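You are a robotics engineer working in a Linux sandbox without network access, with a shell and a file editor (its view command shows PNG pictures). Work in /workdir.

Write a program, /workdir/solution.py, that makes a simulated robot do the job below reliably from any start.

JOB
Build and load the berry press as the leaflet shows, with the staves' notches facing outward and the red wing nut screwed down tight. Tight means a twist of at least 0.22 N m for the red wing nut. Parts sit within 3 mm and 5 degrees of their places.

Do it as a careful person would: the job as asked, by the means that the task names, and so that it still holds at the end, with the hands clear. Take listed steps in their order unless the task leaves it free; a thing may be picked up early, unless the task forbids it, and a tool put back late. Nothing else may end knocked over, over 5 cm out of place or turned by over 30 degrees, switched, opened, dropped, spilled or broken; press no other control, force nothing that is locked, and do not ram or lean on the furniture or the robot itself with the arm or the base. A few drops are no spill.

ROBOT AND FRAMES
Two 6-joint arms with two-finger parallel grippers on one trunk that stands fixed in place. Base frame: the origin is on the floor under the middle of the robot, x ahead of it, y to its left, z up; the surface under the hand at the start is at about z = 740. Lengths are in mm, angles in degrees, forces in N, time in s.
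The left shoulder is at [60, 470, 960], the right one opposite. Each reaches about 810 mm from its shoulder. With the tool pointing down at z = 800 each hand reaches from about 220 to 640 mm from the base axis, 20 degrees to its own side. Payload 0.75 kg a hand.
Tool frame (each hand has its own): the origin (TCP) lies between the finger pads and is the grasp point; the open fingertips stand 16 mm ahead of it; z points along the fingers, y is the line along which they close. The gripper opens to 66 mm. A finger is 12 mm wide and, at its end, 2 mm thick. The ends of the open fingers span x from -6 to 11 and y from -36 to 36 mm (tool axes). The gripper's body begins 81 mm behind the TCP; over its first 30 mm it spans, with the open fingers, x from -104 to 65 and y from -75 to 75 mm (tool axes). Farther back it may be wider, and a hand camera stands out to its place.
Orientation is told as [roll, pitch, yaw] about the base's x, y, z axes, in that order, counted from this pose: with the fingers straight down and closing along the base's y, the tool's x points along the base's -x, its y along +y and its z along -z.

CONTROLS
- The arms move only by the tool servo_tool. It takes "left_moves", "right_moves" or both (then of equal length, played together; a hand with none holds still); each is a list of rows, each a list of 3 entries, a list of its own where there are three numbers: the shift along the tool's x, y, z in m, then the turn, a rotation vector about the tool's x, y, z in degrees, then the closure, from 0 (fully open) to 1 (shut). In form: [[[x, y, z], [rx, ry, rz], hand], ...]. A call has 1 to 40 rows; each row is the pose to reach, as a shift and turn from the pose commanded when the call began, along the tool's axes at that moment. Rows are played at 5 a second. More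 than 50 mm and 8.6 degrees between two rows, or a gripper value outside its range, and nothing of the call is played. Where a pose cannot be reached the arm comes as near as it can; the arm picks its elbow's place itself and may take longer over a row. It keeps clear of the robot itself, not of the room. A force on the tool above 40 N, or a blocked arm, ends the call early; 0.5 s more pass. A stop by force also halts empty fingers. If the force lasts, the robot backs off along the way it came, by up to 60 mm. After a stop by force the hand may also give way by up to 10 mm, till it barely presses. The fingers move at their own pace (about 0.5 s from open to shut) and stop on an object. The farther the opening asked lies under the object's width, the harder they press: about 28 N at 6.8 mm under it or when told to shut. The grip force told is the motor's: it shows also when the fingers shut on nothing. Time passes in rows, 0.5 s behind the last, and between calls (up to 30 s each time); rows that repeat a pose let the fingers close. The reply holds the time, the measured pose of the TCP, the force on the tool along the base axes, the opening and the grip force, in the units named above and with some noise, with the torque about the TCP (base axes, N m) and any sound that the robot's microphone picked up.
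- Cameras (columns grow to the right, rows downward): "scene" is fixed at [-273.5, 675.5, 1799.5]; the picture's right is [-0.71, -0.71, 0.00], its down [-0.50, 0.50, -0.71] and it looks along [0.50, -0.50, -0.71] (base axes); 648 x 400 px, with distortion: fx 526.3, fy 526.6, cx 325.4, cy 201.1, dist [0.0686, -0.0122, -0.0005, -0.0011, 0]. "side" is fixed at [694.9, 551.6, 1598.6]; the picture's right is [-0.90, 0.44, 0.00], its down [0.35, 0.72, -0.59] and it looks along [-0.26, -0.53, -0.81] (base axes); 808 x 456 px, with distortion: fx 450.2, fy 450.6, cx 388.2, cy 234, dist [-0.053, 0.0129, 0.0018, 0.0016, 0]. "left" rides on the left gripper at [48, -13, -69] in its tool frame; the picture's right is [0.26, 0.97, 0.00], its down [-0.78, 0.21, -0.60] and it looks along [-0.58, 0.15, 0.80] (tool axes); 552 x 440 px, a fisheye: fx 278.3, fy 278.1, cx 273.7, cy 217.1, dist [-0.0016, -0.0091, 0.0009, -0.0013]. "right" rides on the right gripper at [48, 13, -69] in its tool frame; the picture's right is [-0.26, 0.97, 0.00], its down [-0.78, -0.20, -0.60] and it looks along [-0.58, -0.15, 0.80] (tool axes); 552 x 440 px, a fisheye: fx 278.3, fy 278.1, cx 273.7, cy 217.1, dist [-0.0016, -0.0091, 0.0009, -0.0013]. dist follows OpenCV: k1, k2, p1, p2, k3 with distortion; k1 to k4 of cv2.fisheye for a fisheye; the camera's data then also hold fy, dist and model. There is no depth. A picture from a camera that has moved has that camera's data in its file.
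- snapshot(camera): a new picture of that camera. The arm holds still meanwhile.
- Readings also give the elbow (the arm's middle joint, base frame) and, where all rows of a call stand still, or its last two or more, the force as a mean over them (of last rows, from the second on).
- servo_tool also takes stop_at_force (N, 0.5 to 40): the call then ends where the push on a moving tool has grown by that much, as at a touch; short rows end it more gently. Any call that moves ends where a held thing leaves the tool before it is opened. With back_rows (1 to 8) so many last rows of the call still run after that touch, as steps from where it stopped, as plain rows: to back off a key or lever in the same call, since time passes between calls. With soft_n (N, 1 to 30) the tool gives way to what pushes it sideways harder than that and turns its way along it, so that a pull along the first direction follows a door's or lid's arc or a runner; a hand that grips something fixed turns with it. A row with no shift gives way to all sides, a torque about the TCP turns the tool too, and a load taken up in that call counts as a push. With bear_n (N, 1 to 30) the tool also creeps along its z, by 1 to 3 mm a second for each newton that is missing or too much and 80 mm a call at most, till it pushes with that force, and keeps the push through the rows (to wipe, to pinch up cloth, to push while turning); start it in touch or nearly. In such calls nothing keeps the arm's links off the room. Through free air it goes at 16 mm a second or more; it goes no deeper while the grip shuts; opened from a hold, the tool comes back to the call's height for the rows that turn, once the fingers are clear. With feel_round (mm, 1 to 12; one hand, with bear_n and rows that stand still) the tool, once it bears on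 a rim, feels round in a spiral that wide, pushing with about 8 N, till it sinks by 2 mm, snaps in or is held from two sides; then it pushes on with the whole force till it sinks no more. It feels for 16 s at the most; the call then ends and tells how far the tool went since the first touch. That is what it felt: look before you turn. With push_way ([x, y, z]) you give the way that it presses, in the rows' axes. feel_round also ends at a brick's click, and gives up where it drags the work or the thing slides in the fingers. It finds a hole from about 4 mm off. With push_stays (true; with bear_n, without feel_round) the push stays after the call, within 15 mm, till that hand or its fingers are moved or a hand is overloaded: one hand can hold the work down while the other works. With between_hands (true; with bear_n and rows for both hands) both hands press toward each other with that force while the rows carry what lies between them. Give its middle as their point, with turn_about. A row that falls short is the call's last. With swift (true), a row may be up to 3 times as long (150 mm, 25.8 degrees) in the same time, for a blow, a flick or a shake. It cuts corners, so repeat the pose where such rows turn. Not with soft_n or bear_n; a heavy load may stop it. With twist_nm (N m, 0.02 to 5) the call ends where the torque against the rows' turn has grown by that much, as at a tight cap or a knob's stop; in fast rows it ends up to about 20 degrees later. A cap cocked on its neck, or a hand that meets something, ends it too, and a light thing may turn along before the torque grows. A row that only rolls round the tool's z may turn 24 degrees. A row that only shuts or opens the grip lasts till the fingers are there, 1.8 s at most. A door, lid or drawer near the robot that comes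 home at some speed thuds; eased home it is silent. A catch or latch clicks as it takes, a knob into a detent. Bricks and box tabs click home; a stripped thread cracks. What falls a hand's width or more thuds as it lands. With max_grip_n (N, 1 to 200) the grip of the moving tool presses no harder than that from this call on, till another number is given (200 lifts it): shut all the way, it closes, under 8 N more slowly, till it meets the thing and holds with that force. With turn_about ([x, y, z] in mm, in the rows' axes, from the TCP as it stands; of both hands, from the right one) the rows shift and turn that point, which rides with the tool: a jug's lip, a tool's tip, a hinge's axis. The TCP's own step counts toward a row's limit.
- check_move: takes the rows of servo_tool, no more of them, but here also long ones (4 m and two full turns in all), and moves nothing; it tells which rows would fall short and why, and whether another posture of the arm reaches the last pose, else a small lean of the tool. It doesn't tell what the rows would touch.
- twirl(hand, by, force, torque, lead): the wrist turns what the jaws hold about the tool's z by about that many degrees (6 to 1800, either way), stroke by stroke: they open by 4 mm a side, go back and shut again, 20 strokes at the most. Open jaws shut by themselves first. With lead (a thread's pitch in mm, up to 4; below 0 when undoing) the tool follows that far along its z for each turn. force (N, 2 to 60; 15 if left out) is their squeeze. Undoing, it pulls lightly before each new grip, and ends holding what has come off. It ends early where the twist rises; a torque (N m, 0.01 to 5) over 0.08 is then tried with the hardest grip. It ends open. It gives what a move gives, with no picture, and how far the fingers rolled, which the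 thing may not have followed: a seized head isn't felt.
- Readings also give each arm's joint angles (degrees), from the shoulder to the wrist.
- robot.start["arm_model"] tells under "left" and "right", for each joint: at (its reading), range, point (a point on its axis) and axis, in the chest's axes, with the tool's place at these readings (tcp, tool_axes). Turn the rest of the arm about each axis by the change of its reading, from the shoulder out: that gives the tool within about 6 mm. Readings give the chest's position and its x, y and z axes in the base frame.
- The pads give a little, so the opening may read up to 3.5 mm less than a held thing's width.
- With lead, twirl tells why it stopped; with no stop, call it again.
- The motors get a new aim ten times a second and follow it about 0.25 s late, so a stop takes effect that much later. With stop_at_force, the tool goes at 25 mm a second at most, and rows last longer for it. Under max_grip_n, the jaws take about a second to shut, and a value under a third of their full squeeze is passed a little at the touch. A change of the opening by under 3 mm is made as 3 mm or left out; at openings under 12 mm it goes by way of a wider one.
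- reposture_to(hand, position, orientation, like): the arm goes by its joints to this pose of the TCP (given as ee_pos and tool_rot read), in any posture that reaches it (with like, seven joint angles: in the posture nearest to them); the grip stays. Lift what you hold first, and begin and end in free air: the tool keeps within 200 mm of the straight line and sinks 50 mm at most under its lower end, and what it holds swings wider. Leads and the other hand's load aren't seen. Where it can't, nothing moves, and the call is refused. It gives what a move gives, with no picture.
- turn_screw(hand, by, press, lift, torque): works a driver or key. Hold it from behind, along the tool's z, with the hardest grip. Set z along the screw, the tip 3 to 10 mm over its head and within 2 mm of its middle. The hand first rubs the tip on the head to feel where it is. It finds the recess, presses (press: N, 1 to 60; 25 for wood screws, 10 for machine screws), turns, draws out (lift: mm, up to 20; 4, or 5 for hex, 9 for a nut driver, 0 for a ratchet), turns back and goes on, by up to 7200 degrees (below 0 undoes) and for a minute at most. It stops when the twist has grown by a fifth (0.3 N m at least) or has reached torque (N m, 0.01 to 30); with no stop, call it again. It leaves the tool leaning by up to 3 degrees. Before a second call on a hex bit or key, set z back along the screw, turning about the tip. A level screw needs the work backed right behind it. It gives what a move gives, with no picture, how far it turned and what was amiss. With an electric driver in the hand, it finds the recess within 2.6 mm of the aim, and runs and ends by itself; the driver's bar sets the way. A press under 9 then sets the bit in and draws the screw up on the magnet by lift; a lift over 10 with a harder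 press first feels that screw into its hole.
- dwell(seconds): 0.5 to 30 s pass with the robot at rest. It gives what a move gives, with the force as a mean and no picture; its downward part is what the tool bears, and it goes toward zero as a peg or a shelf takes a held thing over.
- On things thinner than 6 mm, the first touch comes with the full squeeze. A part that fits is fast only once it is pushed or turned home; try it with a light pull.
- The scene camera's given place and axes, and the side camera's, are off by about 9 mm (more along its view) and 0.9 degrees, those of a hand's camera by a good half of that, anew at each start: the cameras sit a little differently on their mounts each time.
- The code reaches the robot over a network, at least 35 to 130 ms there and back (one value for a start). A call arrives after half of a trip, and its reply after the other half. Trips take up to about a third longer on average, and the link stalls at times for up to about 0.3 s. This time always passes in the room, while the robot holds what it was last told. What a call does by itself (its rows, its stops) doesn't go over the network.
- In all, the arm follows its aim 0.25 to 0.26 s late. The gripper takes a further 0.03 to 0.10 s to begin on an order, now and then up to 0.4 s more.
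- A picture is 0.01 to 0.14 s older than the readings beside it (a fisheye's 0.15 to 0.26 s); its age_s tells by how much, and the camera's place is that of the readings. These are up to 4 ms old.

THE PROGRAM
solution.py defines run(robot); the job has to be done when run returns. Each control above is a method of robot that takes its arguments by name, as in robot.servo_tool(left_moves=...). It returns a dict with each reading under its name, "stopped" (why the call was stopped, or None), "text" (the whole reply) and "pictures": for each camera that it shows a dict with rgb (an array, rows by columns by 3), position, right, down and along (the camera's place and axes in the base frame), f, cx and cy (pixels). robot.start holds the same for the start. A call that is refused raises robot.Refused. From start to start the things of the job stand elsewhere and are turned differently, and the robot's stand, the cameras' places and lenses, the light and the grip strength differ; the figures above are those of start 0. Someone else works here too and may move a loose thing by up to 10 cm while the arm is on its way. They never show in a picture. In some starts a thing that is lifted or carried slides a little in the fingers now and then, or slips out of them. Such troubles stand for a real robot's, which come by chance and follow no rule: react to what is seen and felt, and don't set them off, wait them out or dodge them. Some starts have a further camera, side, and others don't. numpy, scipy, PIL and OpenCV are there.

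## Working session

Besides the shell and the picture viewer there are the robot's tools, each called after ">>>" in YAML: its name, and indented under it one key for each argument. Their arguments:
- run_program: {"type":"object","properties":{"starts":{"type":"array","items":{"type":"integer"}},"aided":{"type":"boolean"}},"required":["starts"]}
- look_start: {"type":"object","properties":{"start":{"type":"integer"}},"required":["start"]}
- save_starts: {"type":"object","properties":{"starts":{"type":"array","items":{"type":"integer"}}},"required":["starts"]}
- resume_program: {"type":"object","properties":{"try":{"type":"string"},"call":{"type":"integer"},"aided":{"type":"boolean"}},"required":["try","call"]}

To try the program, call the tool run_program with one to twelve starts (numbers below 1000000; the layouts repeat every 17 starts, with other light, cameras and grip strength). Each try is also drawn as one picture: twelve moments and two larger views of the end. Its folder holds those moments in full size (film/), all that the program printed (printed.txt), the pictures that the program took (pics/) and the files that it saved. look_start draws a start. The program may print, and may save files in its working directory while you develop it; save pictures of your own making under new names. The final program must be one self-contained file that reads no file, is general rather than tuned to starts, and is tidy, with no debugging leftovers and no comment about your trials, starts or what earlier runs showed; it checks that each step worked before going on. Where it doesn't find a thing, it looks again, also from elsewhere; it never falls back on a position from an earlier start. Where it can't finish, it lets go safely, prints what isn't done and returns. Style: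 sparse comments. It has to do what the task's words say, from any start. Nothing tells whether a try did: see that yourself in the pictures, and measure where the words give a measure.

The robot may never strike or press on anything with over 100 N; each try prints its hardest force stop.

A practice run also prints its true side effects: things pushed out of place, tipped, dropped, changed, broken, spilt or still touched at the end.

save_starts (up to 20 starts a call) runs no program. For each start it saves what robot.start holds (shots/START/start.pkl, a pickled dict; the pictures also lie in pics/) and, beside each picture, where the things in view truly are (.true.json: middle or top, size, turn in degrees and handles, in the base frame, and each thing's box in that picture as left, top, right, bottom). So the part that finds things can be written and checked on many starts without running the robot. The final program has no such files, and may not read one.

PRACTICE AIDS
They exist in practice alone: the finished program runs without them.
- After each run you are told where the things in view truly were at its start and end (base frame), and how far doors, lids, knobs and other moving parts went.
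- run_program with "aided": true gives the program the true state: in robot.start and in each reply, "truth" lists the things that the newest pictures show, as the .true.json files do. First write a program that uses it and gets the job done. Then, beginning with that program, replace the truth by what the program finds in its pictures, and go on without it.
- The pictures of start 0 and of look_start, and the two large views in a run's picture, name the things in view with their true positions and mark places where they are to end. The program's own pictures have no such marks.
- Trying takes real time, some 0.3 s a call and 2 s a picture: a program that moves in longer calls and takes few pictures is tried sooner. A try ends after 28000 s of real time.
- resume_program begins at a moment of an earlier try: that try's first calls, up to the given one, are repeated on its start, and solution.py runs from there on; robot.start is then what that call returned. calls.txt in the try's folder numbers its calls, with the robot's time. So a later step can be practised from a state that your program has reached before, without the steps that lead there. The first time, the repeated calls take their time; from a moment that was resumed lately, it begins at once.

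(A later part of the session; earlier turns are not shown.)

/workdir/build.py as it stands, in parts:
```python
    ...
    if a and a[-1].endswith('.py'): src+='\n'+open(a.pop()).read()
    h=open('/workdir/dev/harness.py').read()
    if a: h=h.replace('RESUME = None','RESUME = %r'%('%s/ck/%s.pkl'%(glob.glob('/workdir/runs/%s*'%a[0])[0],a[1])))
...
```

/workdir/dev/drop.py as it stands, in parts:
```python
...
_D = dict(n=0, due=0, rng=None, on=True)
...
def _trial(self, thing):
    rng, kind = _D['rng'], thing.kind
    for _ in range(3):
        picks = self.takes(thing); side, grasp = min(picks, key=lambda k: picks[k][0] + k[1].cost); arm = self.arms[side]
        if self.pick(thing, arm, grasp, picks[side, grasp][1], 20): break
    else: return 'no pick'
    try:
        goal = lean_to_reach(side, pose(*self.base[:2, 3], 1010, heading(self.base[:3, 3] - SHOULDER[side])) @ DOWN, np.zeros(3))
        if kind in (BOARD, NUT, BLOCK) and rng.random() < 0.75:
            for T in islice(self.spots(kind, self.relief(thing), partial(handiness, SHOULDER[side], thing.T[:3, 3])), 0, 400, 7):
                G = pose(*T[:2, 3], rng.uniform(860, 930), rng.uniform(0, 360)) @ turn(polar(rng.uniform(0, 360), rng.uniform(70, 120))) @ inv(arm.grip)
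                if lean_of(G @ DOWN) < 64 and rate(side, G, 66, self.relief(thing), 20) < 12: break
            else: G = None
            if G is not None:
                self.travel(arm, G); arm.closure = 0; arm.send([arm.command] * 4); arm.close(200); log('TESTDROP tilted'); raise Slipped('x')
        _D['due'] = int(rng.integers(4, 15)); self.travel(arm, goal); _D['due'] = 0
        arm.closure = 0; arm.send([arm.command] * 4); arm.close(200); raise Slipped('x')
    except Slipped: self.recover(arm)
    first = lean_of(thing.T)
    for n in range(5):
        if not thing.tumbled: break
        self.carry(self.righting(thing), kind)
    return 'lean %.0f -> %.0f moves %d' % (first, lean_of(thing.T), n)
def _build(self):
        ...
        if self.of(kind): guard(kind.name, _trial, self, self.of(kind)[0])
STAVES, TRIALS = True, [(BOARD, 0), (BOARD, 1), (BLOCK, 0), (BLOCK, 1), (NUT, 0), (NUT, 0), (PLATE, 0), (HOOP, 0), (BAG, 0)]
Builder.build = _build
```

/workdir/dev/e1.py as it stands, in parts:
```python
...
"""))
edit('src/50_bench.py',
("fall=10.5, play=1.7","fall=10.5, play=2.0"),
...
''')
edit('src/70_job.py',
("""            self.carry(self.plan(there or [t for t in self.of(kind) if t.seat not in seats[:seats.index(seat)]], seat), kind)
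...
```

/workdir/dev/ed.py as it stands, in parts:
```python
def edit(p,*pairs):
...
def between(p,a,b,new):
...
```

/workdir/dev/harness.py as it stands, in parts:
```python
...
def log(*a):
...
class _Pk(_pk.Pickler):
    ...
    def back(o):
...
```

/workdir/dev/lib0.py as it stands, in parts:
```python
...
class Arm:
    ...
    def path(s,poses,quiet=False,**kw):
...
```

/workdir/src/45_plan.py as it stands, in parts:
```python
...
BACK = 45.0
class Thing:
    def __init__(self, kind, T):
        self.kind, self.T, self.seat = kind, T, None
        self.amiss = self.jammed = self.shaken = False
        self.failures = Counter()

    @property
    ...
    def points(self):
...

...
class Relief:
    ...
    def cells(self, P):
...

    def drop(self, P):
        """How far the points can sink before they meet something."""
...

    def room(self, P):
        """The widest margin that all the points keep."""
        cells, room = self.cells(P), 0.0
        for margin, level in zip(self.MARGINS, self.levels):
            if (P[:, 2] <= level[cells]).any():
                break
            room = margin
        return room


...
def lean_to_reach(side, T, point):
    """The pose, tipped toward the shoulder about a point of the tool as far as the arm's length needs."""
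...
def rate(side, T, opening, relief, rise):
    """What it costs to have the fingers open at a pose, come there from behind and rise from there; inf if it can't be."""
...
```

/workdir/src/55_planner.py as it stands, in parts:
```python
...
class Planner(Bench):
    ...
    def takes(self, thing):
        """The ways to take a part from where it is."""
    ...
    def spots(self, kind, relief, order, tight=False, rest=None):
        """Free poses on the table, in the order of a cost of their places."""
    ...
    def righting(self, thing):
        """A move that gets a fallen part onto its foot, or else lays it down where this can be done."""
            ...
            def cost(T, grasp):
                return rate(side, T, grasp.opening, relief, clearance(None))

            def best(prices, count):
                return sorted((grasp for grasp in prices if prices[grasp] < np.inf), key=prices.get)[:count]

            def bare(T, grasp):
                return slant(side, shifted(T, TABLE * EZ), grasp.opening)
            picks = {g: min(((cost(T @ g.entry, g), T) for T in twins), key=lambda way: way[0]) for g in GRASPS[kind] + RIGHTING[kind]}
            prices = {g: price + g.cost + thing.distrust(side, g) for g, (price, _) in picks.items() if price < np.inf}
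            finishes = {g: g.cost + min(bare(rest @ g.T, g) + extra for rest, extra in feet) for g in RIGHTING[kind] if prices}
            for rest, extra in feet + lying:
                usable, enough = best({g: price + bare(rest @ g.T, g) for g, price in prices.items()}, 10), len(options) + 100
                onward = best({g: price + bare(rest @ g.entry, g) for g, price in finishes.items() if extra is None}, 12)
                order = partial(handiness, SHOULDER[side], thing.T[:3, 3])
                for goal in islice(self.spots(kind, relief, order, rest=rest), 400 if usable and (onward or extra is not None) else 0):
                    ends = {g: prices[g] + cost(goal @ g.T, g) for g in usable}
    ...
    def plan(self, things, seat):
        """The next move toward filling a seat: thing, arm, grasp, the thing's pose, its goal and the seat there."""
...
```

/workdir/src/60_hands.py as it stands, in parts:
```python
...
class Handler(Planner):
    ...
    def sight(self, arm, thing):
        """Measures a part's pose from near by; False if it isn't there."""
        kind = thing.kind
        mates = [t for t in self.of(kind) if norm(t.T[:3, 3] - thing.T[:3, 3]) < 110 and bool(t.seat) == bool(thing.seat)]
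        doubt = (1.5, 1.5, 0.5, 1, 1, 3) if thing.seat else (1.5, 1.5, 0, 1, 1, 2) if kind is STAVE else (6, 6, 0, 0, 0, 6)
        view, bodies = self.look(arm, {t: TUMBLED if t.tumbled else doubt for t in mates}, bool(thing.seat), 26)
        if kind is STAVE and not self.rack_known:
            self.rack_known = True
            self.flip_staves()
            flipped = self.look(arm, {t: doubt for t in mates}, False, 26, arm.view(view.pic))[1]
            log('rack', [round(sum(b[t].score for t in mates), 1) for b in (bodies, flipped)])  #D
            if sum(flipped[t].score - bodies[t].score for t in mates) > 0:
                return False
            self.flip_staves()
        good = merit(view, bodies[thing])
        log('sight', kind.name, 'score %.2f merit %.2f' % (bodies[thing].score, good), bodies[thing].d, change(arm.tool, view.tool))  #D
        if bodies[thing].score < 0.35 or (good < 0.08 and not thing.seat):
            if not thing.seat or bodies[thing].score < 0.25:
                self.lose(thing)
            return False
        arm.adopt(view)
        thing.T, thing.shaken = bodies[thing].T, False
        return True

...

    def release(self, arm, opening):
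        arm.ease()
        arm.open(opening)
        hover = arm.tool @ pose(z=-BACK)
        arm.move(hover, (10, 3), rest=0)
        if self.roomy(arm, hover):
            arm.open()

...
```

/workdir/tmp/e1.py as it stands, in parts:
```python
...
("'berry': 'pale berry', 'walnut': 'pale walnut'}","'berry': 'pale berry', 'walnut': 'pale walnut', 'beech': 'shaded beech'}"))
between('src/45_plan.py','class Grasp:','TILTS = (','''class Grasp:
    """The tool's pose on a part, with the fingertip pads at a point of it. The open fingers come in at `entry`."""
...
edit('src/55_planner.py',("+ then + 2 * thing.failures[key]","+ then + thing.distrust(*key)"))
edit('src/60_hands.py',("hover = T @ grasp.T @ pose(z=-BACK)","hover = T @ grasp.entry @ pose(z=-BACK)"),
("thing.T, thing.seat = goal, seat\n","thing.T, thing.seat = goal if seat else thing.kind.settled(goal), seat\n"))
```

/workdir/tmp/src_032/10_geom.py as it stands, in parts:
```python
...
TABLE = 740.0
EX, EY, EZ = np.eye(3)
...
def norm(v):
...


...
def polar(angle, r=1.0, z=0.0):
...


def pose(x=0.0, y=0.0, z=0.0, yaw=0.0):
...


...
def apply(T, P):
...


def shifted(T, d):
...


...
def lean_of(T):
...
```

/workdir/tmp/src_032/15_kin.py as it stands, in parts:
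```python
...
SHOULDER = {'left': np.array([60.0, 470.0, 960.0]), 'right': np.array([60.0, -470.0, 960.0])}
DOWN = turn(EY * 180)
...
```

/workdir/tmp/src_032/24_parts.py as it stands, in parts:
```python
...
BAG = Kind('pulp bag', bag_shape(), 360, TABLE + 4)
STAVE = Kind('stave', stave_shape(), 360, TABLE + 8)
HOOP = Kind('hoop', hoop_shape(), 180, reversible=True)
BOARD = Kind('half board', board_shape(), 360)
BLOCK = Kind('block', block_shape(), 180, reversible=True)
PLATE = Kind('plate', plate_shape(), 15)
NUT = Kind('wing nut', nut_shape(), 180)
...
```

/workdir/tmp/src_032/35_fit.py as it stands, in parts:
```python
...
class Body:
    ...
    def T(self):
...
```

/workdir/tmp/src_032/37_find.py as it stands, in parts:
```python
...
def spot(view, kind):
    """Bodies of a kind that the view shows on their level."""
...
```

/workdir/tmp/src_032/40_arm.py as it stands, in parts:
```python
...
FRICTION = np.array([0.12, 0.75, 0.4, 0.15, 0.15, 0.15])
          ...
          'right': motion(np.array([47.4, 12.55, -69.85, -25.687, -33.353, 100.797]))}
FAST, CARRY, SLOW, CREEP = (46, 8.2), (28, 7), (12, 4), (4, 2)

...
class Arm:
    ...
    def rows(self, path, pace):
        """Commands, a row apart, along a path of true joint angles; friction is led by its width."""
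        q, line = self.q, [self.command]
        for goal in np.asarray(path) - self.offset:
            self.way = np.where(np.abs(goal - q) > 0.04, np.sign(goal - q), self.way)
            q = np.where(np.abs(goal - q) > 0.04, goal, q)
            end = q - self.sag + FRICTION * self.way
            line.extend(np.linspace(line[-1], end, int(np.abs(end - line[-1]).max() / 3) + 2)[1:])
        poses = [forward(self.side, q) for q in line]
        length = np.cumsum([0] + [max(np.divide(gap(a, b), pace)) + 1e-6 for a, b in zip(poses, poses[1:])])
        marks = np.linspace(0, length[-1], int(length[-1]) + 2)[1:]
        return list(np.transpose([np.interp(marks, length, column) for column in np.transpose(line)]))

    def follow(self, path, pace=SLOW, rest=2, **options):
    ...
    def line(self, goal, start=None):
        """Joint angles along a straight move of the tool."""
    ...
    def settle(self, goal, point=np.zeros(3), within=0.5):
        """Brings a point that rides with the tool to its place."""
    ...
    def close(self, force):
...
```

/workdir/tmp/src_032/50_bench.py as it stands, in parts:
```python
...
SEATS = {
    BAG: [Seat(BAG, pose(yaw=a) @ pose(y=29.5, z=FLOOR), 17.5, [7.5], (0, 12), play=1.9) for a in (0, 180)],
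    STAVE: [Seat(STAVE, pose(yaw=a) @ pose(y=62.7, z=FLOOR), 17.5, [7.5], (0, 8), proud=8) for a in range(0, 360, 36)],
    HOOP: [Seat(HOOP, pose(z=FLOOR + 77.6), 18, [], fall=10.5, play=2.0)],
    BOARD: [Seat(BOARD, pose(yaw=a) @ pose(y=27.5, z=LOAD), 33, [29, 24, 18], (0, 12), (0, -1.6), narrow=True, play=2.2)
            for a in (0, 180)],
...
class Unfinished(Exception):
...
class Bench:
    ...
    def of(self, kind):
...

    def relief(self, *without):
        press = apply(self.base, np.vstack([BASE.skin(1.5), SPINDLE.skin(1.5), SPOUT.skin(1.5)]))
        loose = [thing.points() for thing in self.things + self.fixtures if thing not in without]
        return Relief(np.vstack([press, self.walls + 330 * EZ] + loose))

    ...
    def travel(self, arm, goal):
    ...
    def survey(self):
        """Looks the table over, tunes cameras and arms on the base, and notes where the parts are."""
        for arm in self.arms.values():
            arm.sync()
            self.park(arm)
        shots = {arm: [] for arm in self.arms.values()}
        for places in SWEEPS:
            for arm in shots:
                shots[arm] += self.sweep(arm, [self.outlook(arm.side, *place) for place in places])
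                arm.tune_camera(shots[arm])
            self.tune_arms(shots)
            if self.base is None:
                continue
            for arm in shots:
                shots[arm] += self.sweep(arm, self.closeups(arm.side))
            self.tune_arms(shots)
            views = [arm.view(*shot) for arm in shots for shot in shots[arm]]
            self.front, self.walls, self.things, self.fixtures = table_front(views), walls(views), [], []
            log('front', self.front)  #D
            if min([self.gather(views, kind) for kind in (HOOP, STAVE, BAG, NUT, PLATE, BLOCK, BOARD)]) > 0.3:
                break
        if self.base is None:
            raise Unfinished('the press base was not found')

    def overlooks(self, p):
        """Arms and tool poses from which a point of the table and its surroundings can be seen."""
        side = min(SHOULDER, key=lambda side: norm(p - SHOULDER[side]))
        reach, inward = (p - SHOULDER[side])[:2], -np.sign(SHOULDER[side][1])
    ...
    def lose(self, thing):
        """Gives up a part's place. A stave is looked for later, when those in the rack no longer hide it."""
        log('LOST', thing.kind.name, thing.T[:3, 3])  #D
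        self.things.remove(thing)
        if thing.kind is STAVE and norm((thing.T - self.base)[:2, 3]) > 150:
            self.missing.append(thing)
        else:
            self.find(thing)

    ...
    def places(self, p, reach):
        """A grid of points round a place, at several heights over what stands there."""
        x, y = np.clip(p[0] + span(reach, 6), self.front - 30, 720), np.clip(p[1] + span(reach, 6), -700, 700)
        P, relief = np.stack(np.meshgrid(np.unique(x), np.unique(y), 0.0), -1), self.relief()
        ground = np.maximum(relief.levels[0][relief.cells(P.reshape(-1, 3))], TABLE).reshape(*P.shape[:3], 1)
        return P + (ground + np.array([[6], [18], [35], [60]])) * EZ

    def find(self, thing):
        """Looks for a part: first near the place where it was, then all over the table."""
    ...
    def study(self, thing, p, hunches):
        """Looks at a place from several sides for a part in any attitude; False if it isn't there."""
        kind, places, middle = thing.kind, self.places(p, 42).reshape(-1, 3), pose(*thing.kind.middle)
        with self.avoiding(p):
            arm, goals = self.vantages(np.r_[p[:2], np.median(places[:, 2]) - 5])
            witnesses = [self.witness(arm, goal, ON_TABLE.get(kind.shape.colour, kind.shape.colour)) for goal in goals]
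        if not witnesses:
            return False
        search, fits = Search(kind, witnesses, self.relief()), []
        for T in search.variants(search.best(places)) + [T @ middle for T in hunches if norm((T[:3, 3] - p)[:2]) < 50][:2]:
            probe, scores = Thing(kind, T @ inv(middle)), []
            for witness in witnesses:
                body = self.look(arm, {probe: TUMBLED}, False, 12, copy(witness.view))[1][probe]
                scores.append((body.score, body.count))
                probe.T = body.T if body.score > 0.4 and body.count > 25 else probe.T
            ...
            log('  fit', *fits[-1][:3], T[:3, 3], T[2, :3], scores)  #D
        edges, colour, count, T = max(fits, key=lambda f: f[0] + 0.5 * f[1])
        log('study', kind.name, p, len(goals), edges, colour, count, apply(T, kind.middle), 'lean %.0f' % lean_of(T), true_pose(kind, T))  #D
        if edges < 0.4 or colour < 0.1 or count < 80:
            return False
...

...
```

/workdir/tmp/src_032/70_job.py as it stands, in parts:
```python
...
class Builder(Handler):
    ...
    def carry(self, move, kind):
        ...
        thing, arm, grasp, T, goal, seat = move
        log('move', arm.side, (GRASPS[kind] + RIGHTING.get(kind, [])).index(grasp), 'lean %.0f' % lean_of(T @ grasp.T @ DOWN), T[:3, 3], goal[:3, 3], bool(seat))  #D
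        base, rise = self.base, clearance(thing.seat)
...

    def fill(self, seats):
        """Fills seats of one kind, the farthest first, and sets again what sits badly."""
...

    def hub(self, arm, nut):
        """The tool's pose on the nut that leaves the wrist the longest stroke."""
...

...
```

```bash
cd /workdir && cat > tmp/e2.py <<'EOF'
import sys; sys.path.insert(0,'/workdir/dev')
from ed import *
edit('src/40_arm.py',
("FAST, CARRY,","LIMITS = np.array([[-174, -103, 3, -174, 1, -174], [174, 69, 177, 174, 124, 174]])\nFAST, CARRY,"),
("end = q - self.sag + FRICTION * self.way\n","end = np.clip(q - self.sag + FRICTION * self.way, *LIMITS)\n"))
edit('src/60_hands.py',
("(good < 0.08 and not thing.seat)","(good < 0.08 and not thing.seat and not thing.tumbled)"),
('''    def release(self, arm, opening):''','''    def drag_free(self, thing):
        """Draws a part that can't be gripped out into the open, with the shut fingertips on its back."""
        relief, P = self.relief(thing), thing.points()
        middle = apply(thing.T, thing.kind.middle)
        top = P[np.argmax(P[:, 2] - np.linalg.norm((P - middle)[:, :2], axis=1))]
        ways = []
        for side, yaw, way in product(SHOULDER, range(0, 360, 45), range(0, 360, 30)):
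            start = lean_to_reach(side, pose(*top, yaw) @ DOWN @ pose(-4, 0, -16), [4, 0, 16])
            track = [polar(way, length) for length in (0, 15, 30, 45)]
            crowd = sum(relief.crowd(P[::9] + shift) for shift in track)
            ways.append((20 * crowd + max(rate(side, shifted(start, shift + 6 * EZ), 0, relief, 20) for shift in track), side, start, track[-1]))
        cost, side, start, shift = min(ways, key=lambda way: way[0])
        log('DRAG FREE', thing.kind.name, cost, side, top, shift)  #D
        if cost < np.inf:
            arm = self.arms[side]
            self.travel(arm, start @ pose(z=-BACK))
            if self.sight(arm, thing):
                start = shifted(start, apply(thing.T, thing.kind.middle) - middle)
                arm.close(200)
                arm.settle(shifted(start, 15 * EZ), within=1.5)
                arm.follow(arm.line(shifted(start, -6 * EZ)) + arm.line(shifted(start, shift - 6 * EZ), shifted(start, -6 * EZ)), CREEP)
                self.release(arm, 14)
                thing.shaken = True
                self.lose(thing)
        return cost < np.inf

    def release(self, arm, opening):'''))
edit('src/45_plan.py',
('''    def room(self, P):''','''    def crowd(self, P):
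        """The share of the points that are in or near something."""
        return np.mean([P[:, 2] <= level[self.cells(P)] for level in self.levels])

    def room(self, P):'''))
edit('src/50_bench.py',
("if thing.kind is STAVE and norm((thing.T - self.base)[:2, 3]) > 150:",
 "hidden = any(norm((thing.T - t.T)[:2, 3]) < 130 for t in self.of(STAVE) if not t.seat and not t.tumbled)\n        if thing.kind is STAVE and hidden and not self.at_press(thing):"),
('''    def relief(self, *without):''','''    def at_press(self, thing):
        return norm((apply(thing.T, thing.kind.middle) - self.base[:3, 3])[:2]) < 140

    def relief(self, *without):'''),
("self.front - 30, 720)","self.front - 30, 690)"),
("self.places(p, 42).reshape(-1, 3), pose","self.places(p, max(42, thing.kind.radius)).reshape(-1, 3), pose"),
("key=lambda f: f[0] + 0.5 * f[1])","key=lambda f: f[0] + 0.5 * f[1] + 0.04 * f[3][2, 2])"),
("if edges < 0.4 or colour < 0.1 or count < 80:","if edges < 0.4 or colour < (0.025 if edges > 0.45 else 0.1) or count < 80 or apply(T, kind.middle)[0] > 700:"),
('''            raise Unfinished('the press base was not found')
''','''            raise Unfinished('the press base was not found')
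        for kind, seats in SEATS.items():
            while len(self.of(kind)) < len(seats):
                self.find(Thing(kind, self.base))
'''))
between('src/70_job.py','    def fill(','    def hub(','''    def rescue(self, things, seat):
        """A move for one of some fallen parts, the highest first."""
        for thing in sorted(things, key=lambda t: -t.points()[:, 2].max()):
            move = (lean_of(thing.T) < 30 and self.plan([thing], seat)) or self.righting(thing)
            if move:
                return move
        return None

    def advance(self, things, seat):
        """Does the next thing toward filling a seat. Fallen parts come first if they lie at the press, else last."""
        standing, fallen = [t for t in things if not t.tumbled], [t for t in things if t.tumbled]
        move = self.rescue(filter(self.at_press, fallen), seat) or (standing and self.plan(standing, seat))
        if not move and self.missing:
            while self.missing:
                self.find(self.missing.pop())
            return
        move = move or self.rescue([t for t in fallen if not self.at_press(t)], seat)
        if move or not any(self.drag_free(thing) for thing in fallen + standing if not thing.seat):
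            self.carry(move, seat.kind)

    def fill(self, seats):
        """Fills seats of one kind, the farthest first, and sets again what sits badly."""
        kind, resets = seats[0].kind, Counter()
        seats = sorted(seats, key=lambda s: -norm((self.base @ s.at)[:3, 3] - SHOULDER['left']))
        for _ in range(18 + 4 * len(seats)):
            done = [t.seat for t in self.of(kind) if t.seat and (not t.amiss or resets[t.seat] > 2)]
            seat = next((s for s in seats if s not in done), None)
            if seat is None:
                return
            there = [t for t in self.of(kind) if t.seat is seat]
            resets[seat] += len(there)
            self.advance(there or [t for t in self.of(kind) if t.seat not in seats[:seats.index(seat)]], seat)
        raise Unfinished('the ' + kind.name + ' would not go into its place')

''')
edit('src/70_job.py',("RIGHTING.get(kind, [])","RIGHTING[kind]"))
EOF
python3 tmp/e2.py && python3 build.py && python3 dev/names.py; cat src/30_view.py src/35_fit.py src/38_calib.py
```

```text
2492 lines
undefined ['.__dict__', '.passed']
unused ['persistent_id', 'persistent_load', 'reducer_override']


# ---------------------------------------------------------------- pictures

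class Lens:
    def __init__(self, pic):
        self.f = np.array([pic['f'], pic.get('fy', pic['f'])])
        self.c = np.array([pic['cx'], pic['cy']])
        self.k = np.asarray(pic.get('dist', np.zeros(5)), float)
        self.fisheye = pic.get('model') == 'fisheye'
        self.size = np.array(pic['rgb'].shape[1::-1])

    def project(self, Q):
        k = self.k
        r = np.hypot(Q[..., 0], Q[..., 1]) + 1e-9
        if self.fisheye:
            a = np.minimum(np.arctan2(r, Q[..., 2]), 1.5)
            m = a * (1 + a ** 2 * (k[0] + a ** 2 * (k[1] + a ** 2 * (k[2] + a ** 2 * k[3]))))
        else:
            a = np.minimum(r / np.maximum(Q[..., 2], 1e-3), 1.5)
            m = a * (1 + a ** 2 * (k[0] + a ** 2 * k[1]))
        return Q[..., :2] * (m / r)[..., None] * self.f + self.c

    def rays(self, uv):
        K = np.array([[self.f[0], 0, self.c[0]], [0, self.f[1], self.c[1]], [0, 0, 1]])
        undistort = cv2.fisheye.undistortPoints if self.fisheye else cv2.undistortPoints
        xy = undistort(np.asarray(uv, float).reshape(-1, 1, 2), K, self.k).reshape(-1, 2)
        return unit(np.c_[xy, np.ones(len(xy))])

    def inside(self, uv, margin=3):
        ok = (uv > margin).all(-1) & (uv < self.size - 1 - margin).all(-1)
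        return ok & (np.linalg.norm((uv - self.c) / self.f, axis=-1) < 1.0) if self.fisheye else ok


def sample(image, uv):
    uv = np.asarray(uv, np.float32)
    flat = uv.reshape(-1, 2)
    rows = -(-len(flat) // 1024)
    grid = np.resize(flat, (max(rows, 1), 1024, 2)) if len(flat) else np.zeros((1, 1024, 2), np.float32)
    out = cv2.remap(image, grid, None, cv2.INTER_LINEAR, borderMode=cv2.BORDER_REPLICATE)
    return out.reshape(-1, *image.shape[2:])[:len(flat)].reshape(*uv.shape[:-1], *image.shape[2:])


class View:
    """A picture, with its camera's mount on the tool and the tool's estimated pose."""

    def __init__(self, pic, tool, mount, white=np.zeros(3), own=()):
        self.pic, self.lens = pic, Lens(pic)
        self.tool, self.mount, self.own = tool, mount, list(own)
        logs = np.log(cv2.GaussianBlur(pic['rgb'].astype(np.float32), (0, 0), 0.6) + 10) - np.float32(white)
        r, g, b = np.moveaxis(logs, 2, 0)
        self.tones = np.dstack([(r + g + b) / 3, r - g, b - g])
        self.masks = {}

    @property
    def camera(self):
        return self.tool @ self.mount

    def project(self, P):
        return self.lens.project(apply(inv(self.camera), P))

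    def on_level(self, uv, z):
        D = self.lens.rays(uv) @ self.camera[:3, :3].T
        eye = self.camera[:3, 3]
        return eye + D * ((z - eye[2]) / np.minimum(D[:, 2], -1e-3))[:, None]

    def mask(self, colour):
        if colour not in self.masks:
            self.masks[colour] = COLOURS[colour](*np.moveaxis(self.tones, 2, 0)).astype(np.float32)
        return self.masks[colour]

    def clear(self):
        """1 where the picture shows neither the lens's rim nor the hand."""
        if 'clear' not in self.masks:
            mask = self.lens.inside(np.dstack(np.meshgrid(*map(np.arange, self.lens.size))), 0).astype(np.float32)
            for shape, T, _ in solids(self, []):
                for corners in shape.cover.corners:
                    P = (corners + (corners[:, None] - corners) * np.linspace(0, 1, 6)[:, None, None, None]).reshape(-1, 3)
                    cv2.fillConvexPoly(mask, cv2.convexHull(self.project(apply(T, P)).astype(np.int32)), 0)
            self.masks['clear'] = mask
        return self.masks['clear']


class Body:
    """Shapes whose common pose a fit may change by about sigma, along and about the axes of a pivot."""

    def __init__(self, parts, T, sigma=0.0, held=False, pivot=None, seen=1.0):
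        self.parts = [(parts, np.eye(4))] if isinstance(parts, Shape) else parts
        self.held, self.seen, self.prior = held, seen, T
        self.pivot = pivot if pivot is not None else np.eye(4) if held else pose(*T[:3, 3], yaw_of(T))
        self.sigma = np.maximum(np.broadcast_to(sigma, 6), 1e-3)
        self.d = np.zeros(6)
        self.score, self.count, self.spread = 0.0, 0, self.sigma

    @property
    def T(self):
        return self.pivot @ motion(self.d) @ inv(self.pivot) @ self.prior

    def placed(self, view):
        return view.tool @ self.T if self.held else self.T


def solids(view, bodies):
    return [(shape, body.placed(view) @ at, body.seen) for body in bodies + view.own for shape, at in body.parts]


def covered(eye, P, things):
    hidden = np.zeros(len(P), bool)
    for shape, T, seen in things:
        M = inv(T)
        hidden[~hidden] = (shape if seen else shape.cover).hides(apply(M, eye), apply(M, P[~hidden]))
    return hidden


class Trace:
    """The edge points of one shape that a view shows, and the steps in the picture near them."""

    def __init__(self, view, shape, T, things, cropped=True):
        eye = view.camera[:3, 3]
        E = shape.outline(apply(inv(T), eye))
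        E[:, :9] = np.c_[apply(T, E[:, :3]), E[:, 3:6] @ T[:3, :3].T, E[:, 6:9] @ T[:3, :3].T]
        E = E[view.lens.inside(view.project(E[:, :3]))] if cropped else E[np.abs(E[:, 6:9]).sum(1) > 0]
        E = E[~covered(eye, E[:, :3], things)]
        self.colour, self.P, self.uv = shape.colour, E[:, :3], view.project(E[:, :3])
        along = view.project(self.P + 0.1 * E[:, 3:6]) - self.uv
        self.normal = unit(along) @ [[0, 1], [-1, 0]]
        self.normal[((view.project(self.P + 0.1 * E[:, 6:9]) - self.uv) * self.normal).sum(1) < 0] *= -1
        self.weight = E[:, 9] * np.minimum(1, np.linalg.norm(along, axis=1) / 0.07)
        self.rim = np.abs(E[:, 6:9]).sum(1) > 0
        if self.rim.any():
            beyond = eye + 1500 * view.lens.rays((self.uv + 2.5 * self.normal)[self.rim]) @ view.camera[:3, :3].T
            self.rim[self.rim] = ~covered(eye, beyond, [t for t in things if t[0].colour == shape.colour])

    def search(self, view, reach):
        s = np.arange(-reach - 4, reach + 5.0)
        line = self.uv[:, None] + s[:, None] * self.normal[:, None]
        side = (self.normal @ [[0, 1], [-1, 0]])[:, None] * 1.2
        tones = sum(sample(view.tones, line + k * side) for k in (-1, 0, 1)) / 3
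        step = np.linalg.norm((tones[:, 2:] - tones[:, :-2]) * [1.0, 1.5, 1.5], axis=2)
        a, b, c = step[:, 2:-4], step[:, 3:-3], step[:, 4:-2]
        self.place = s[4:-4] + np.clip(0.5 * (a - c) / np.minimum(a - 2 * b + c, -1e-6), -0.5, 0.5)
        self.strength = np.where((b >= a) & (b > c) & (b > 0.025), b ** 2 / (b ** 2 + 0.07 ** 2), 0)
        m = sample(view.mask(self.colour), line)
        inner, outer = (m[:, 1:-7] + m[:, 2:-6]) / 2, (m[:, 6:-2] + m[:, 7:-1]) / 2
        self.strength *= np.where(self.rim[:, None], (0.02 + inner) * (1 - 0.9 * outer), 0.4 * (0.05 + inner * outer))
        self.strength *= view.lens.inside(line[:, 4:-4], 2)

    def pull(self, view, X, width):
        """How far off the nearby steps lie, how well they match, and how that changes with each point."""
        now = view.project(X)
        miss = self.place - ((now - self.uv) * self.normal).sum(1)[:, None]
        like = self.strength * np.exp(-0.5 * (miss / width) ** 2)
        total = like.sum(1)
        grad = np.stack([((view.project(X + 0.1 * e) - now) * self.normal).sum(1) for e in np.eye(3)], 1) / 0.1
        return (like * miss).sum(1) / (total + 1e-9), total, grad


def fit(view, bodies, tool_sigma=0.0, reach=10, finest=0.8):
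    """Moves the bodies and the view's tool pose till the bodies' edges lie on the picture's."""
    hand = Body([], view.tool, tool_sigma, pivot=pose(*view.tool[:3, 3]))
    watched = [b for b in bodies if b.seen]
    free = [hand] + [b for b in watched if b.sigma.max() > 0.01]
    stiffness = np.concatenate([b.sigma ** -2.0 for b in free])
    width = reach / 2
    while True:
        things, traces = solids(view, bodies), []
        for b in watched:
            for shape, at in b.parts:
                trace = Trace(view, shape, b.placed(view) @ at, things)
                trace.search(view, int(2.5 * width) + 1)
                traces.append((b, trace, apply(inv(b.placed(view)), trace.P)))
        for w in np.maximum(width * np.array([1, 1, 0.8, 0.65, 0.55]), finest):
            H, g = np.diag(stiffness), -stiffness * np.concatenate([b.d for b in free])
            for b in watched:
                b.count = b.matched = 1e-9
            for b, trace, P in traces:
                X = apply(b.placed(view), P)
                miss, total, grad = trace.pull(view, X, w)
                weight = trace.weight * np.where(trace.rim, 1, min(1, (1.5 / w) ** 2))
                trust = weight * total / (total + 0.08)
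                b.count, b.matched = b.count + weight.sum(), b.matched + trust.sum()
                trust *= b.seen * np.minimum(1, 0.25 + total) / (4 * min(w, 2.5) ** 2)
                J = np.zeros((len(X), len(g)))
                for i, f in enumerate(free):
                    if f is b or (f is hand and not b.held):
                        G = view.tool @ f.pivot if f.held else f.pivot
                        arm = np.radians(np.cross(X - apply(G, f.d[:3]), grad))
                        J[:, 6 * i:6 * i + 6] = np.c_[grad @ G[:3, :3], arm @ G[:3, :3]] * (1 if f is b else -1)
                H += J.T @ (J * trust[:, None])
                g += J.T @ (trust * miss)
            for b, step in zip(free, np.linalg.solve(H, g).reshape(-1, 6)):
                b.d = b.d + step
            view.tool = hand.T
        if width <= finest:
            break
        width = max(width * 0.5, finest)
    for b in watched:
        b.score = b.matched / (b.count + 1)
    for b, spread in zip(free, np.sqrt(np.diag(np.linalg.inv(H))).reshape(-1, 6)):
        b.spread = spread
    view.score = sum(b.matched for b in watched if not b.held) / sum([1] + [b.count for b in watched if not b.held])
    view.spread, view.knowledge = hand.spread, np.linalg.inv(np.linalg.inv(H)[:6, :6]) - np.diag(stiffness[:6])


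def sight_base(view, tool_sigma, facing=None):
    """The best match of the base in a view, as (merit, pose), or None; the view's tool pose is left as it was."""
    tool, best = view.tool, None
    yaws, turns = (range(0, 120, 12), (0, 120, 240)) if facing is None else ([facing], [0])
    for p, _, scale in blobs(view, 'green', TABLE + FLOOR, 7000):
        found = hunt(view, PRESS[:1], [pose(p[0], p[1], TABLE, yaw) for yaw in yaws], 40 / scale)
        found = found and hunt(view, PRESS[:1], [found[0][1] @ pose(yaw=yaw) for yaw in span(12, 4)], 12 / scale)
        for yaw in turns if found and found[0][0] > 0.1 else ():
            body = Body(PRESS, found[0][1] @ pose(yaw=yaw), (12, 12, 0, 0, 0, 3))
            fit(view, [body], tool_sigma, reach=16)
            view.tool = tool
            if body.score > 0.55 and (best is None or body.score > best[1].score):
                best = (found[0][0] * body.score, body)
    return best and (best[0], best[1].T)


def calibrate(views):
    """The base's pose and both arms' joint offsets that agree with the survey's pictures."""
    loose = (10, 10, 10, 2.5, 2.5, 2.5)
    sightings = [(view, *found) for view in views for found in [sight_base(view, loose)] if found]
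    if not sightings:
        return None, None

    def backing(T):
        return [(view, merit, S) for view, merit, S in sightings
                if norm(S[:3, 3] - T[:3, 3]) < 120 and abs(wrap(yaw_of(S) - yaw_of(T))) < 17]
    sightings = max((backing(T) for _, _, T in sightings), key=lambda group: sum(merit for _, merit, _ in group))
    seen = []
    for view, _, T in sightings:
        fit(view, [Body(PRESS, T)], loose, reach=12)
        scatter = 9 * np.linalg.inv(view.knowledge) + np.diag([2, 2, 2, 0.4, 0.4, 0.4]) ** 2
        seen.append((view, inv(T) @ view.tool, np.linalg.cholesky(np.linalg.inv(scatter)).T))

    def unpack(x):
        return pose(x[0], x[1], TABLE, x[2]), dict(zip(SHOULDER, x[3:].reshape(2, 6)))

    def misses(x):
        base, offsets = unpack(x)
        return np.concatenate([weight @ change(forward(view.side, view.q + offsets[view.side]), base @ tool)
                               for view, tool, weight in seen] + [x[3:] / 2])
    T = sightings[0][2]
    return unpack(least_squares(misses, np.r_[T[:2, 3], yaw_of(T), np.zeros(12)], loss='soft_l1', f_scale=2).x)
```

```bash
cd /workdir && cat > tmp/e3.py <<'EOF'
import sys; sys.path.insert(0,'/workdir/dev')
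from ed import *
edit('src/70_job.py',("""        if move or not any(self.drag_free(thing) for thing in fallen + standing if not thing.seat):
            self.carry(move, seat.kind)
""","""        stuck = (t for t in things if t.drags < 3 and (t.tumbled or (t.T[2, 3] < TABLE + 2 and not self.takes(t))))
        if move or not any(map(self.drag_free, stuck)):
            self.carry(move, seat.kind)
"""))
edit('src/45_plan.py',("        self.failures = Counter()\n","        self.failures, self.drags = Counter(), 0\n"))
edit('src/60_hands.py',("            arm = self.arms[side]\n            self.travel(arm, start","            arm, thing.drags = self.arms[side], thing.drags + 1\n            self.travel(arm, start"))
edit('dev/drop.py',("        self.carry(self.righting(thing), kind)\n","        m = self.righting(thing)\n        if m or not self.drag_free(thing): self.carry(m, kind)\n"),
("    first = lean_of(thing.T)\n","    first = lean_of(thing.T)\n    if _D.setdefault('drag', 2) > 0 and kind is not BAG and thing.tumbled: _D['drag'] -= 1; self.drag_free(thing)\n"),
("[(BOARD, 0), (BOARD, 1), (BLOCK, 0), (BLOCK, 1), (NUT, 0), (NUT, 0), (PLATE, 0), (HOOP, 0), (BAG, 0)]","[(BAG, 0), (BAG, 0), (BOARD, 0), (BLOCK, 0), (NUT, 0), (PLATE, 0)]"))
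edit('dev/drop.py',("goal = lean_to_reach(side, pose(*self.base[:2, 3], 1010,","spot = next(self.spots(HOOP, self.relief(thing), partial(handiness, SHOULDER[side], self.base[:3, 3])), self.base)\n        goal = lean_to_reach(side, pose(*spot[:2, 3], rng.uniform(860, 940),"))
EOF
python3 tmp/e3.py && python3 build.py dev/drop.py && python3 dev/names.py
```

```text
2554 lines
undefined ['.__dict__', '.passed']
unused ['persistent_id', 'persistent_load', 'reducer_override']
```

>>> run_program:
  starts: [109,110,111,112,114]
  aided: true

```text
start 109: the program ran to its end; ended at 1559 s after 905 calls; force stops 0; side effects: none; picture: runs/033_start109/film.png
truly, at the start (base frame, mm): press base middle [329.0, -51.0, 848.0], turned -78.0 degrees; oak stave middle [448.0, 342.0, 795.0], turned -92.0 degrees; oak stave middle [446.0, 298.0, 795.0], turned -92.0 degrees; oak stave middle [445.0, 254.0, 795.0], turned -92.0 degrees; oak stave middle [443.0, 210.0, 795.0], turned -92.0 degrees; oak stave middle [441.0, 166.0, 795.0], turned -92.0 degrees; oak stave middle [508.0, 339.0, 795.0], turned -92.0 degrees; oak stave middle [506.0, 295.0, 795.0], turned -92.0 degrees; oak stave middle [505.0, 251.0, 795.0], turned -92.0 degrees; oak stave middle [503.0, 207.0, 795.0], turned -92.0 degrees; oak stave middle [501.0, 163.0, 795.0], turned -92.0 degrees; green hoop middle [252.0, 192.0, 748.0], turned -77.0 degrees; pulp bag middle [294.0, -299.0, 775.0], turned -107.0 degrees; half board middle [421.0, -509.0, 760.0], turned -7.0 degrees; press block middle [531.0, -9.0, 758.0], turned 172.0 degrees; pulp bag middle [227.0, -279.0, 775.0], turned 73.0 degrees
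truly, at the end (base frame, mm): press base middle [292.0, 37.0, 848.0], turned -79.0 degrees; oak stave middle [363.0, 50.0, 838.0], turned 101.0 degrees; oak stave middle [343.0, 85.0, 838.0], turned 137.0 degrees; oak stave middle [257.0, -7.0, 838.0], turned -43.0 degrees; oak stave middle [357.0, 12.0, 838.0], turned 65.0 degrees; oak stave middle [331.0, -17.0, 838.0], turned 29.0 degrees; oak stave middle [270.0, 94.0, 838.0], turned -151.0 degrees; oak stave middle [239.0, 27.0, 838.0], turned -79.0 degrees; oak stave middle [308.0, 101.0, 838.0], turned 173.0 degrees; oak stave middle [293.0, -24.0, 838.0], turned -7.0 degrees; oak stave middle [243.0, 66.0, 838.0], turned -114.0 degrees; green hoop middle [322.0, 281.0, 748.0], turned 177.0 degrees; pulp bag middle [404.0, -196.0, 771.0], turned -131.0 degrees; half board middle [445.0, -362.0, 760.0], turned 54.0 degrees; press block middle [468.0, -457.0, 758.0], turned 1.0 degrees; pulp bag middle [308.0, -100.0, 761.0], turned 60.0 degrees
stave None; pulp  lean 89 -> 0 moves 3; pulp  lean 3 -> 0 moves 1; half  lean 0 -> 0 moves 0; block lean 89 -> 0 moves 2; wing  lean 91 -> 0 moves 1; plate lean 0 -> 0 moves 0; Not done: seating the pulp bag, seating the hoop, seating the half board, seating the block, seating the plate, seating the wing nut, tightening the wing nut

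start 110: the program ran to its end; ended at 1877 s after 1081 calls; force stops 1, the hardest at 40 N; side effects: none; picture: runs/033_start110/film.png
truly, at the start (base frame, mm): press base middle [456.0, 134.0, 848.0], turned -88.0 degrees; oak stave middle [557.0, 459.0, 795.0], turned -95.0 degrees; oak stave middle [554.0, 415.0, 795.0], turned -95.0 degrees; oak stave middle [550.0, 371.0, 795.0], turned -95.0 degrees; oak stave middle [547.0, 327.0, 795.0], turned -95.0 degrees; oak stave middle [543.0, 284.0, 795.0], turned -95.0 degrees; oak stave middle [617.0, 454.0, 795.0], turned -95.0 degrees; oak stave middle [614.0, 410.0, 795.0], turned -95.0 degrees; oak stave middle [610.0, 366.0, 795.0], turned -95.0 degrees; oak stave middle [607.0, 323.0, 795.0], turned -95.0 degrees; oak stave middle [603.0, 279.0, 795.0], turned -95.0 degrees; green hoop middle [415.0, 388.0, 748.0], turned -87.0 degrees; pulp bag middle [421.0, -117.0, 775.0], turned -87.0 degrees; half board middle [359.0, -314.0, 760.0], turned -92.0 degrees; press block middle [594.0, -76.0, 758.0], turned 89.0 degrees; pulp bag middle [351.0, -121.0, 775.0], turned 93.0 degrees
truly, at the end (base frame, mm): press base middle [431.0, 154.0, 848.0], turned -87.0 degrees; oak stave middle [462.0, 95.0, 838.0], turned 21.0 degrees; oak stave middle [503.0, 157.0, 838.0], turned 93.0 degrees; oak stave middle [377.0, 151.0, 838.0], turned -86.0 degrees; oak stave middle [457.0, 214.0, 838.0], turned 166.0 degrees; oak stave middle [493.0, 119.0, 838.0], turned 57.0 degrees; oak stave middle [424.0, 93.0, 838.0], turned -15.0 degrees; oak stave middle [418.0, 213.0, 838.0], turned -159.0 degrees; oak stave middle [489.0, 193.0, 838.0], turned 129.0 degrees; oak stave middle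 [478.0, 224.0, 747.0], turned -20.0 degrees; oak stave middle [390.0, 115.0, 838.0], turned -51.0 degrees; green hoop middle [415.0, 388.0, 748.0], turned -87.0 degrees; pulp bag middle [493.0, -498.0, 759.0], turned -3.0 degrees; half board middle [403.0, -381.0, 760.0], turned -62.0 degrees; press block middle [594.0, -76.0, 758.0], turned 89.0 degrees; pulp bag middle [416.0, -245.0, 771.0], turned 46.0 degrees
stave FAIL Unfinished('no way was found to move the stave'); pulp  lean 4 -> 0 moves 1; pulp  lean 96 -> 93 moves 4; half  lean 0 -> 0 moves 0; block lean 89 -> 0 moves 2; wing  lean 90 -> 0 moves 1; plate lean 0 -> 0 moves 0; Not done: seating the pulp bag, seating the stave, seating the hoop, seating the half board, seating the block, seating the plate, seating the wing nut, tightening the wing nut

start 111: the program ran to its end; ended at 1100 s after 648 calls; force stops 0; side effects: none; picture: runs/033_start111/film.png
truly, at the start (base frame, mm): press base middle [463.0, 122.0, 848.0], turned 97.0 degrees; oak stave middle [568.0, 492.0, 795.0], turned -116.0 degrees; oak stave middle [549.0, 453.0, 795.0], turned -116.0 degrees; oak stave middle [529.0, 413.0, 795.0], turned -116.0 degrees; oak stave middle [510.0, 374.0, 795.0], turned -116.0 degrees; oak stave middle [490.0, 334.0, 795.0], turned -116.0 degrees; oak stave middle [622.0, 466.0, 795.0], turned -116.0 degrees; oak stave middle [603.0, 426.0, 795.0], turned -116.0 degrees; oak stave middle [583.0, 387.0, 795.0], turned -116.0 degrees; oak stave middle [564.0, 347.0, 795.0], turned -116.0 degrees; oak stave middle [544.0, 308.0, 795.0], turned -116.0 degrees; green hoop middle [353.0, 364.0, 748.0], turned -83.0 degrees; pulp bag middle [374.0, -89.0, 775.0], turned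 -86.0 degrees; half board middle [286.0, -304.0, 760.0], turned -91.0 degrees; press block middle [461.0, -55.0, 758.0], turned -143.0 degrees; pulp bag middle [304.0, -94.0, 775.0], turned 94.0 degrees
truly, at the end (base frame, mm): press base middle [435.0, 145.0, 848.0], turned 96.0 degrees; oak stave middle [439.0, 206.0, 838.0], turned 168.0 degrees; oak stave middle [453.0, 87.0, 838.0], turned 24.0 degrees; oak stave middle [489.0, 151.0, 838.0], turned 96.0 degrees; oak stave middle [473.0, 187.0, 838.0], turned 132.0 degrees; oak stave middle [482.0, 113.0, 838.0], turned 60.0 degrees; oak stave middle [364.0, 138.0, 838.0], turned -85.0 degrees; oak stave middle [380.0, 103.0, 838.0], turned -48.0 degrees; oak stave middle [401.0, 202.0, 838.0], turned -156.0 degrees; oak stave middle [413.0, 83.0, 838.0], turned -12.0 degrees; oak stave middle [372.0, 176.0, 838.0], turned -119.0 degrees; green hoop middle [353.0, 364.0, 748.0], turned -83.0 degrees; pulp bag middle [374.0, -89.0, 775.0], turned -86.0 degrees; half board middle [286.0, -304.0, 760.0], turned -91.0 degrees; press block middle [314.0, -397.0, 758.0], turned 55.0 degrees; pulp bag middle [336.0, -110.0, 776.0], turned 96.0 degrees
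stave None; pulp  lean 0 -> 0 moves 0; pulp  FAIL ValueError('min() iterable argument is empty'); half  lean 90 -> 0 moves 1; block lean 90 -> 0 moves 1; wing  lean 0 -> 0 moves 0; plate lean 0 -> 0 moves 0; Not done: seating the pulp bag, seating the hoop, seating the half board, seating the block, seating the plate, seating the wing nut, tightening the wing nut

start 112: the program ran to its end; ended at 1467 s after 877 calls; force stops 1, the hardest at 40 N; side effects: none; picture: runs/033_start112/film.png
truly, at the start (base frame, mm): press base middle [415.0, -19.0, 848.0], turned -96.0 degrees; oak stave middle [541.0, 371.0, 795.0], turned -110.0 degrees; oak stave middle [526.0, 329.0, 795.0], turned -110.0 degrees; oak stave middle [511.0, 288.0, 795.0], turned -110.0 degrees; oak stave middle [497.0, 247.0, 795.0], turned -110.0 degrees; oak stave middle [482.0, 205.0, 795.0], turned -110.0 degrees; oak stave middle [598.0, 351.0, 795.0], turned -110.0 degrees; oak stave middle [583.0, 309.0, 795.0], turned -110.0 degrees; oak stave middle [568.0, 268.0, 795.0], turned -110.0 degrees; oak stave middle [553.0, 226.0, 795.0], turned -110.0 degrees; oak stave middle [538.0, 185.0, 795.0], turned -110.0 degrees; green hoop middle [361.0, 201.0, 748.0], turned -89.0 degrees; pulp bag middle [404.0, -219.0, 775.0], turned -92.0 degrees; half board middle [505.0, -501.0, 760.0], turned 159.0 degrees; press block middle [628.0, -226.0, 758.0], turned -2.0 degrees; pulp bag middle [334.0, -216.0, 775.0], turned 88.0 degrees
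truly, at the end (base frame, mm): press base middle [349.0, 88.0, 848.0], turned -95.0 degrees; oak stave middle [420.0, 81.0, 838.0], turned 85.0 degrees; oak stave middle [310.0, 129.0, 838.0], turned -130.0 degrees; oak stave middle [371.0, 26.0, 838.0], turned 13.0 degrees; oak stave middle [294.0, 94.0, 837.0], turned -95.0 degrees; oak stave middle [405.0, 46.0, 838.0], turned 49.0 degrees; oak stave middle [302.0, 55.0, 838.0], turned -59.0 degrees; oak stave middle [343.0, 148.0, 838.0], turned -167.0 degrees; oak stave middle [332.0, 29.0, 838.0], turned -23.0 degrees; oak stave middle [412.0, 119.0, 838.0], turned 121.0 degrees; oak stave middle [382.0, 145.0, 838.0], turned 157.0 degrees; green hoop middle [404.0, 317.0, 748.0], turned -135.0 degrees; pulp bag middle [444.0, -517.0, 759.0], turned 177.0 degrees; half board middle [580.0, -272.0, 760.0], turned 148.0 degrees; press block middle [473.0, -120.0, 758.0], turned 148.0 degrees; pulp bag middle [347.0, -82.0, 759.0], turned 0.0 degrees
stave None; pulp  lean 83 -> 0 moves 2; pulp  lean 88 -> 0 moves 1; half  lean 0 -> 0 moves 0; block lean 0 -> 0 moves 0; wing  lean 0 -> 0 moves 0; plate lean 0 -> 0 moves 0; Not done: seating the pulp bag, seating the hoop, seating the half board, seating the block, seating the plate, seating the wing nut, tightening the wing nut

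start 114: the program ran to its end; ended at 1795 s after 1076 calls; force stops 1, the hardest at 40 N; side effects: none; picture: runs/033_start114/film.png
truly, at the start (base frame, mm): press base middle [397.0, 32.0, 848.0], turned -86.0 degrees; oak stave middle [498.0, 373.0, 795.0], turned -81.0 degrees; oak stave middle [505.0, 330.0, 795.0], turned -81.0 degrees; oak stave middle [511.0, 286.0, 795.0], turned -81.0 degrees; oak stave middle [518.0, 242.0, 795.0], turned -81.0 degrees; oak stave middle [525.0, 199.0, 795.0], turned -81.0 degrees; oak stave middle [558.0, 382.0, 795.0], turned -81.0 degrees; oak stave middle [564.0, 338.0, 795.0], turned -81.0 degrees; oak stave middle [571.0, 295.0, 795.0], turned -81.0 degrees; oak stave middle [577.0, 251.0, 795.0], turned -81.0 degrees; oak stave middle [584.0, 208.0, 795.0], turned -81.0 degrees; green hoop middle [337.0, 300.0, 748.0], turned -106.0 degrees; pulp bag middle [355.0, -167.0, 775.0], turned -91.0 degrees; half board middle [242.0, -337.0, 760.0], turned -81.0 degrees; press block middle [229.0, -29.0, 758.0], turned 172.0 degrees; pulp bag middle [285.0, -166.0, 775.0], turned 89.0 degrees
truly, at the end (base frame, mm): press base middle [340.0, 89.0, 848.0], turned -87.0 degrees; oak stave middle [412.0, 92.0, 838.0], turned 93.0 degrees; oak stave middle [332.0, 28.0, 838.0], turned -15.0 degrees; oak stave middle [401.0, 55.0, 838.0], turned 57.0 degrees; oak stave middle [296.0, 124.0, 838.0], turned -122.0 degrees; oak stave middle [371.0, 30.0, 838.0], turned 21.0 degrees; oak stave middle [285.0, 87.0, 838.0], turned -87.0 degrees; oak stave middle [299.0, 50.0, 838.0], turned -51.0 degrees; oak stave middle [398.0, 129.0, 838.0], turned 129.0 degrees; oak stave middle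 [326.0, 149.0, 838.0], turned -159.0 degrees; oak stave middle [365.0, 150.0, 838.0], turned 165.0 degrees; green hoop middle [337.0, 300.0, 748.0], turned -106.0 degrees; pulp bag middle [456.0, -314.0, 771.0], turned 135.0 degrees; half board middle [551.0, -520.0, 760.0], turned -172.0 degrees; press block middle [229.0, -29.0, 758.0], turned 172.0 degrees; pulp bag middle [522.0, -243.0, 760.0], turned 168.0 degrees
stave None; pulp  lean 86 -> 87 moves 4; pulp  lean 2 -> 0 moves 1; half  lean 0 -> 0 moves 0; block lean 87 -> 0 moves 2; wing  lean 0 -> 0 moves 0; plate FAIL ValueError('min() iterable argument is empty'); Not done: seating the pulp bag, seating the hoop, seating the half board, seating the block, seating the plate, seating the wing nut, tightening the wing nut
```

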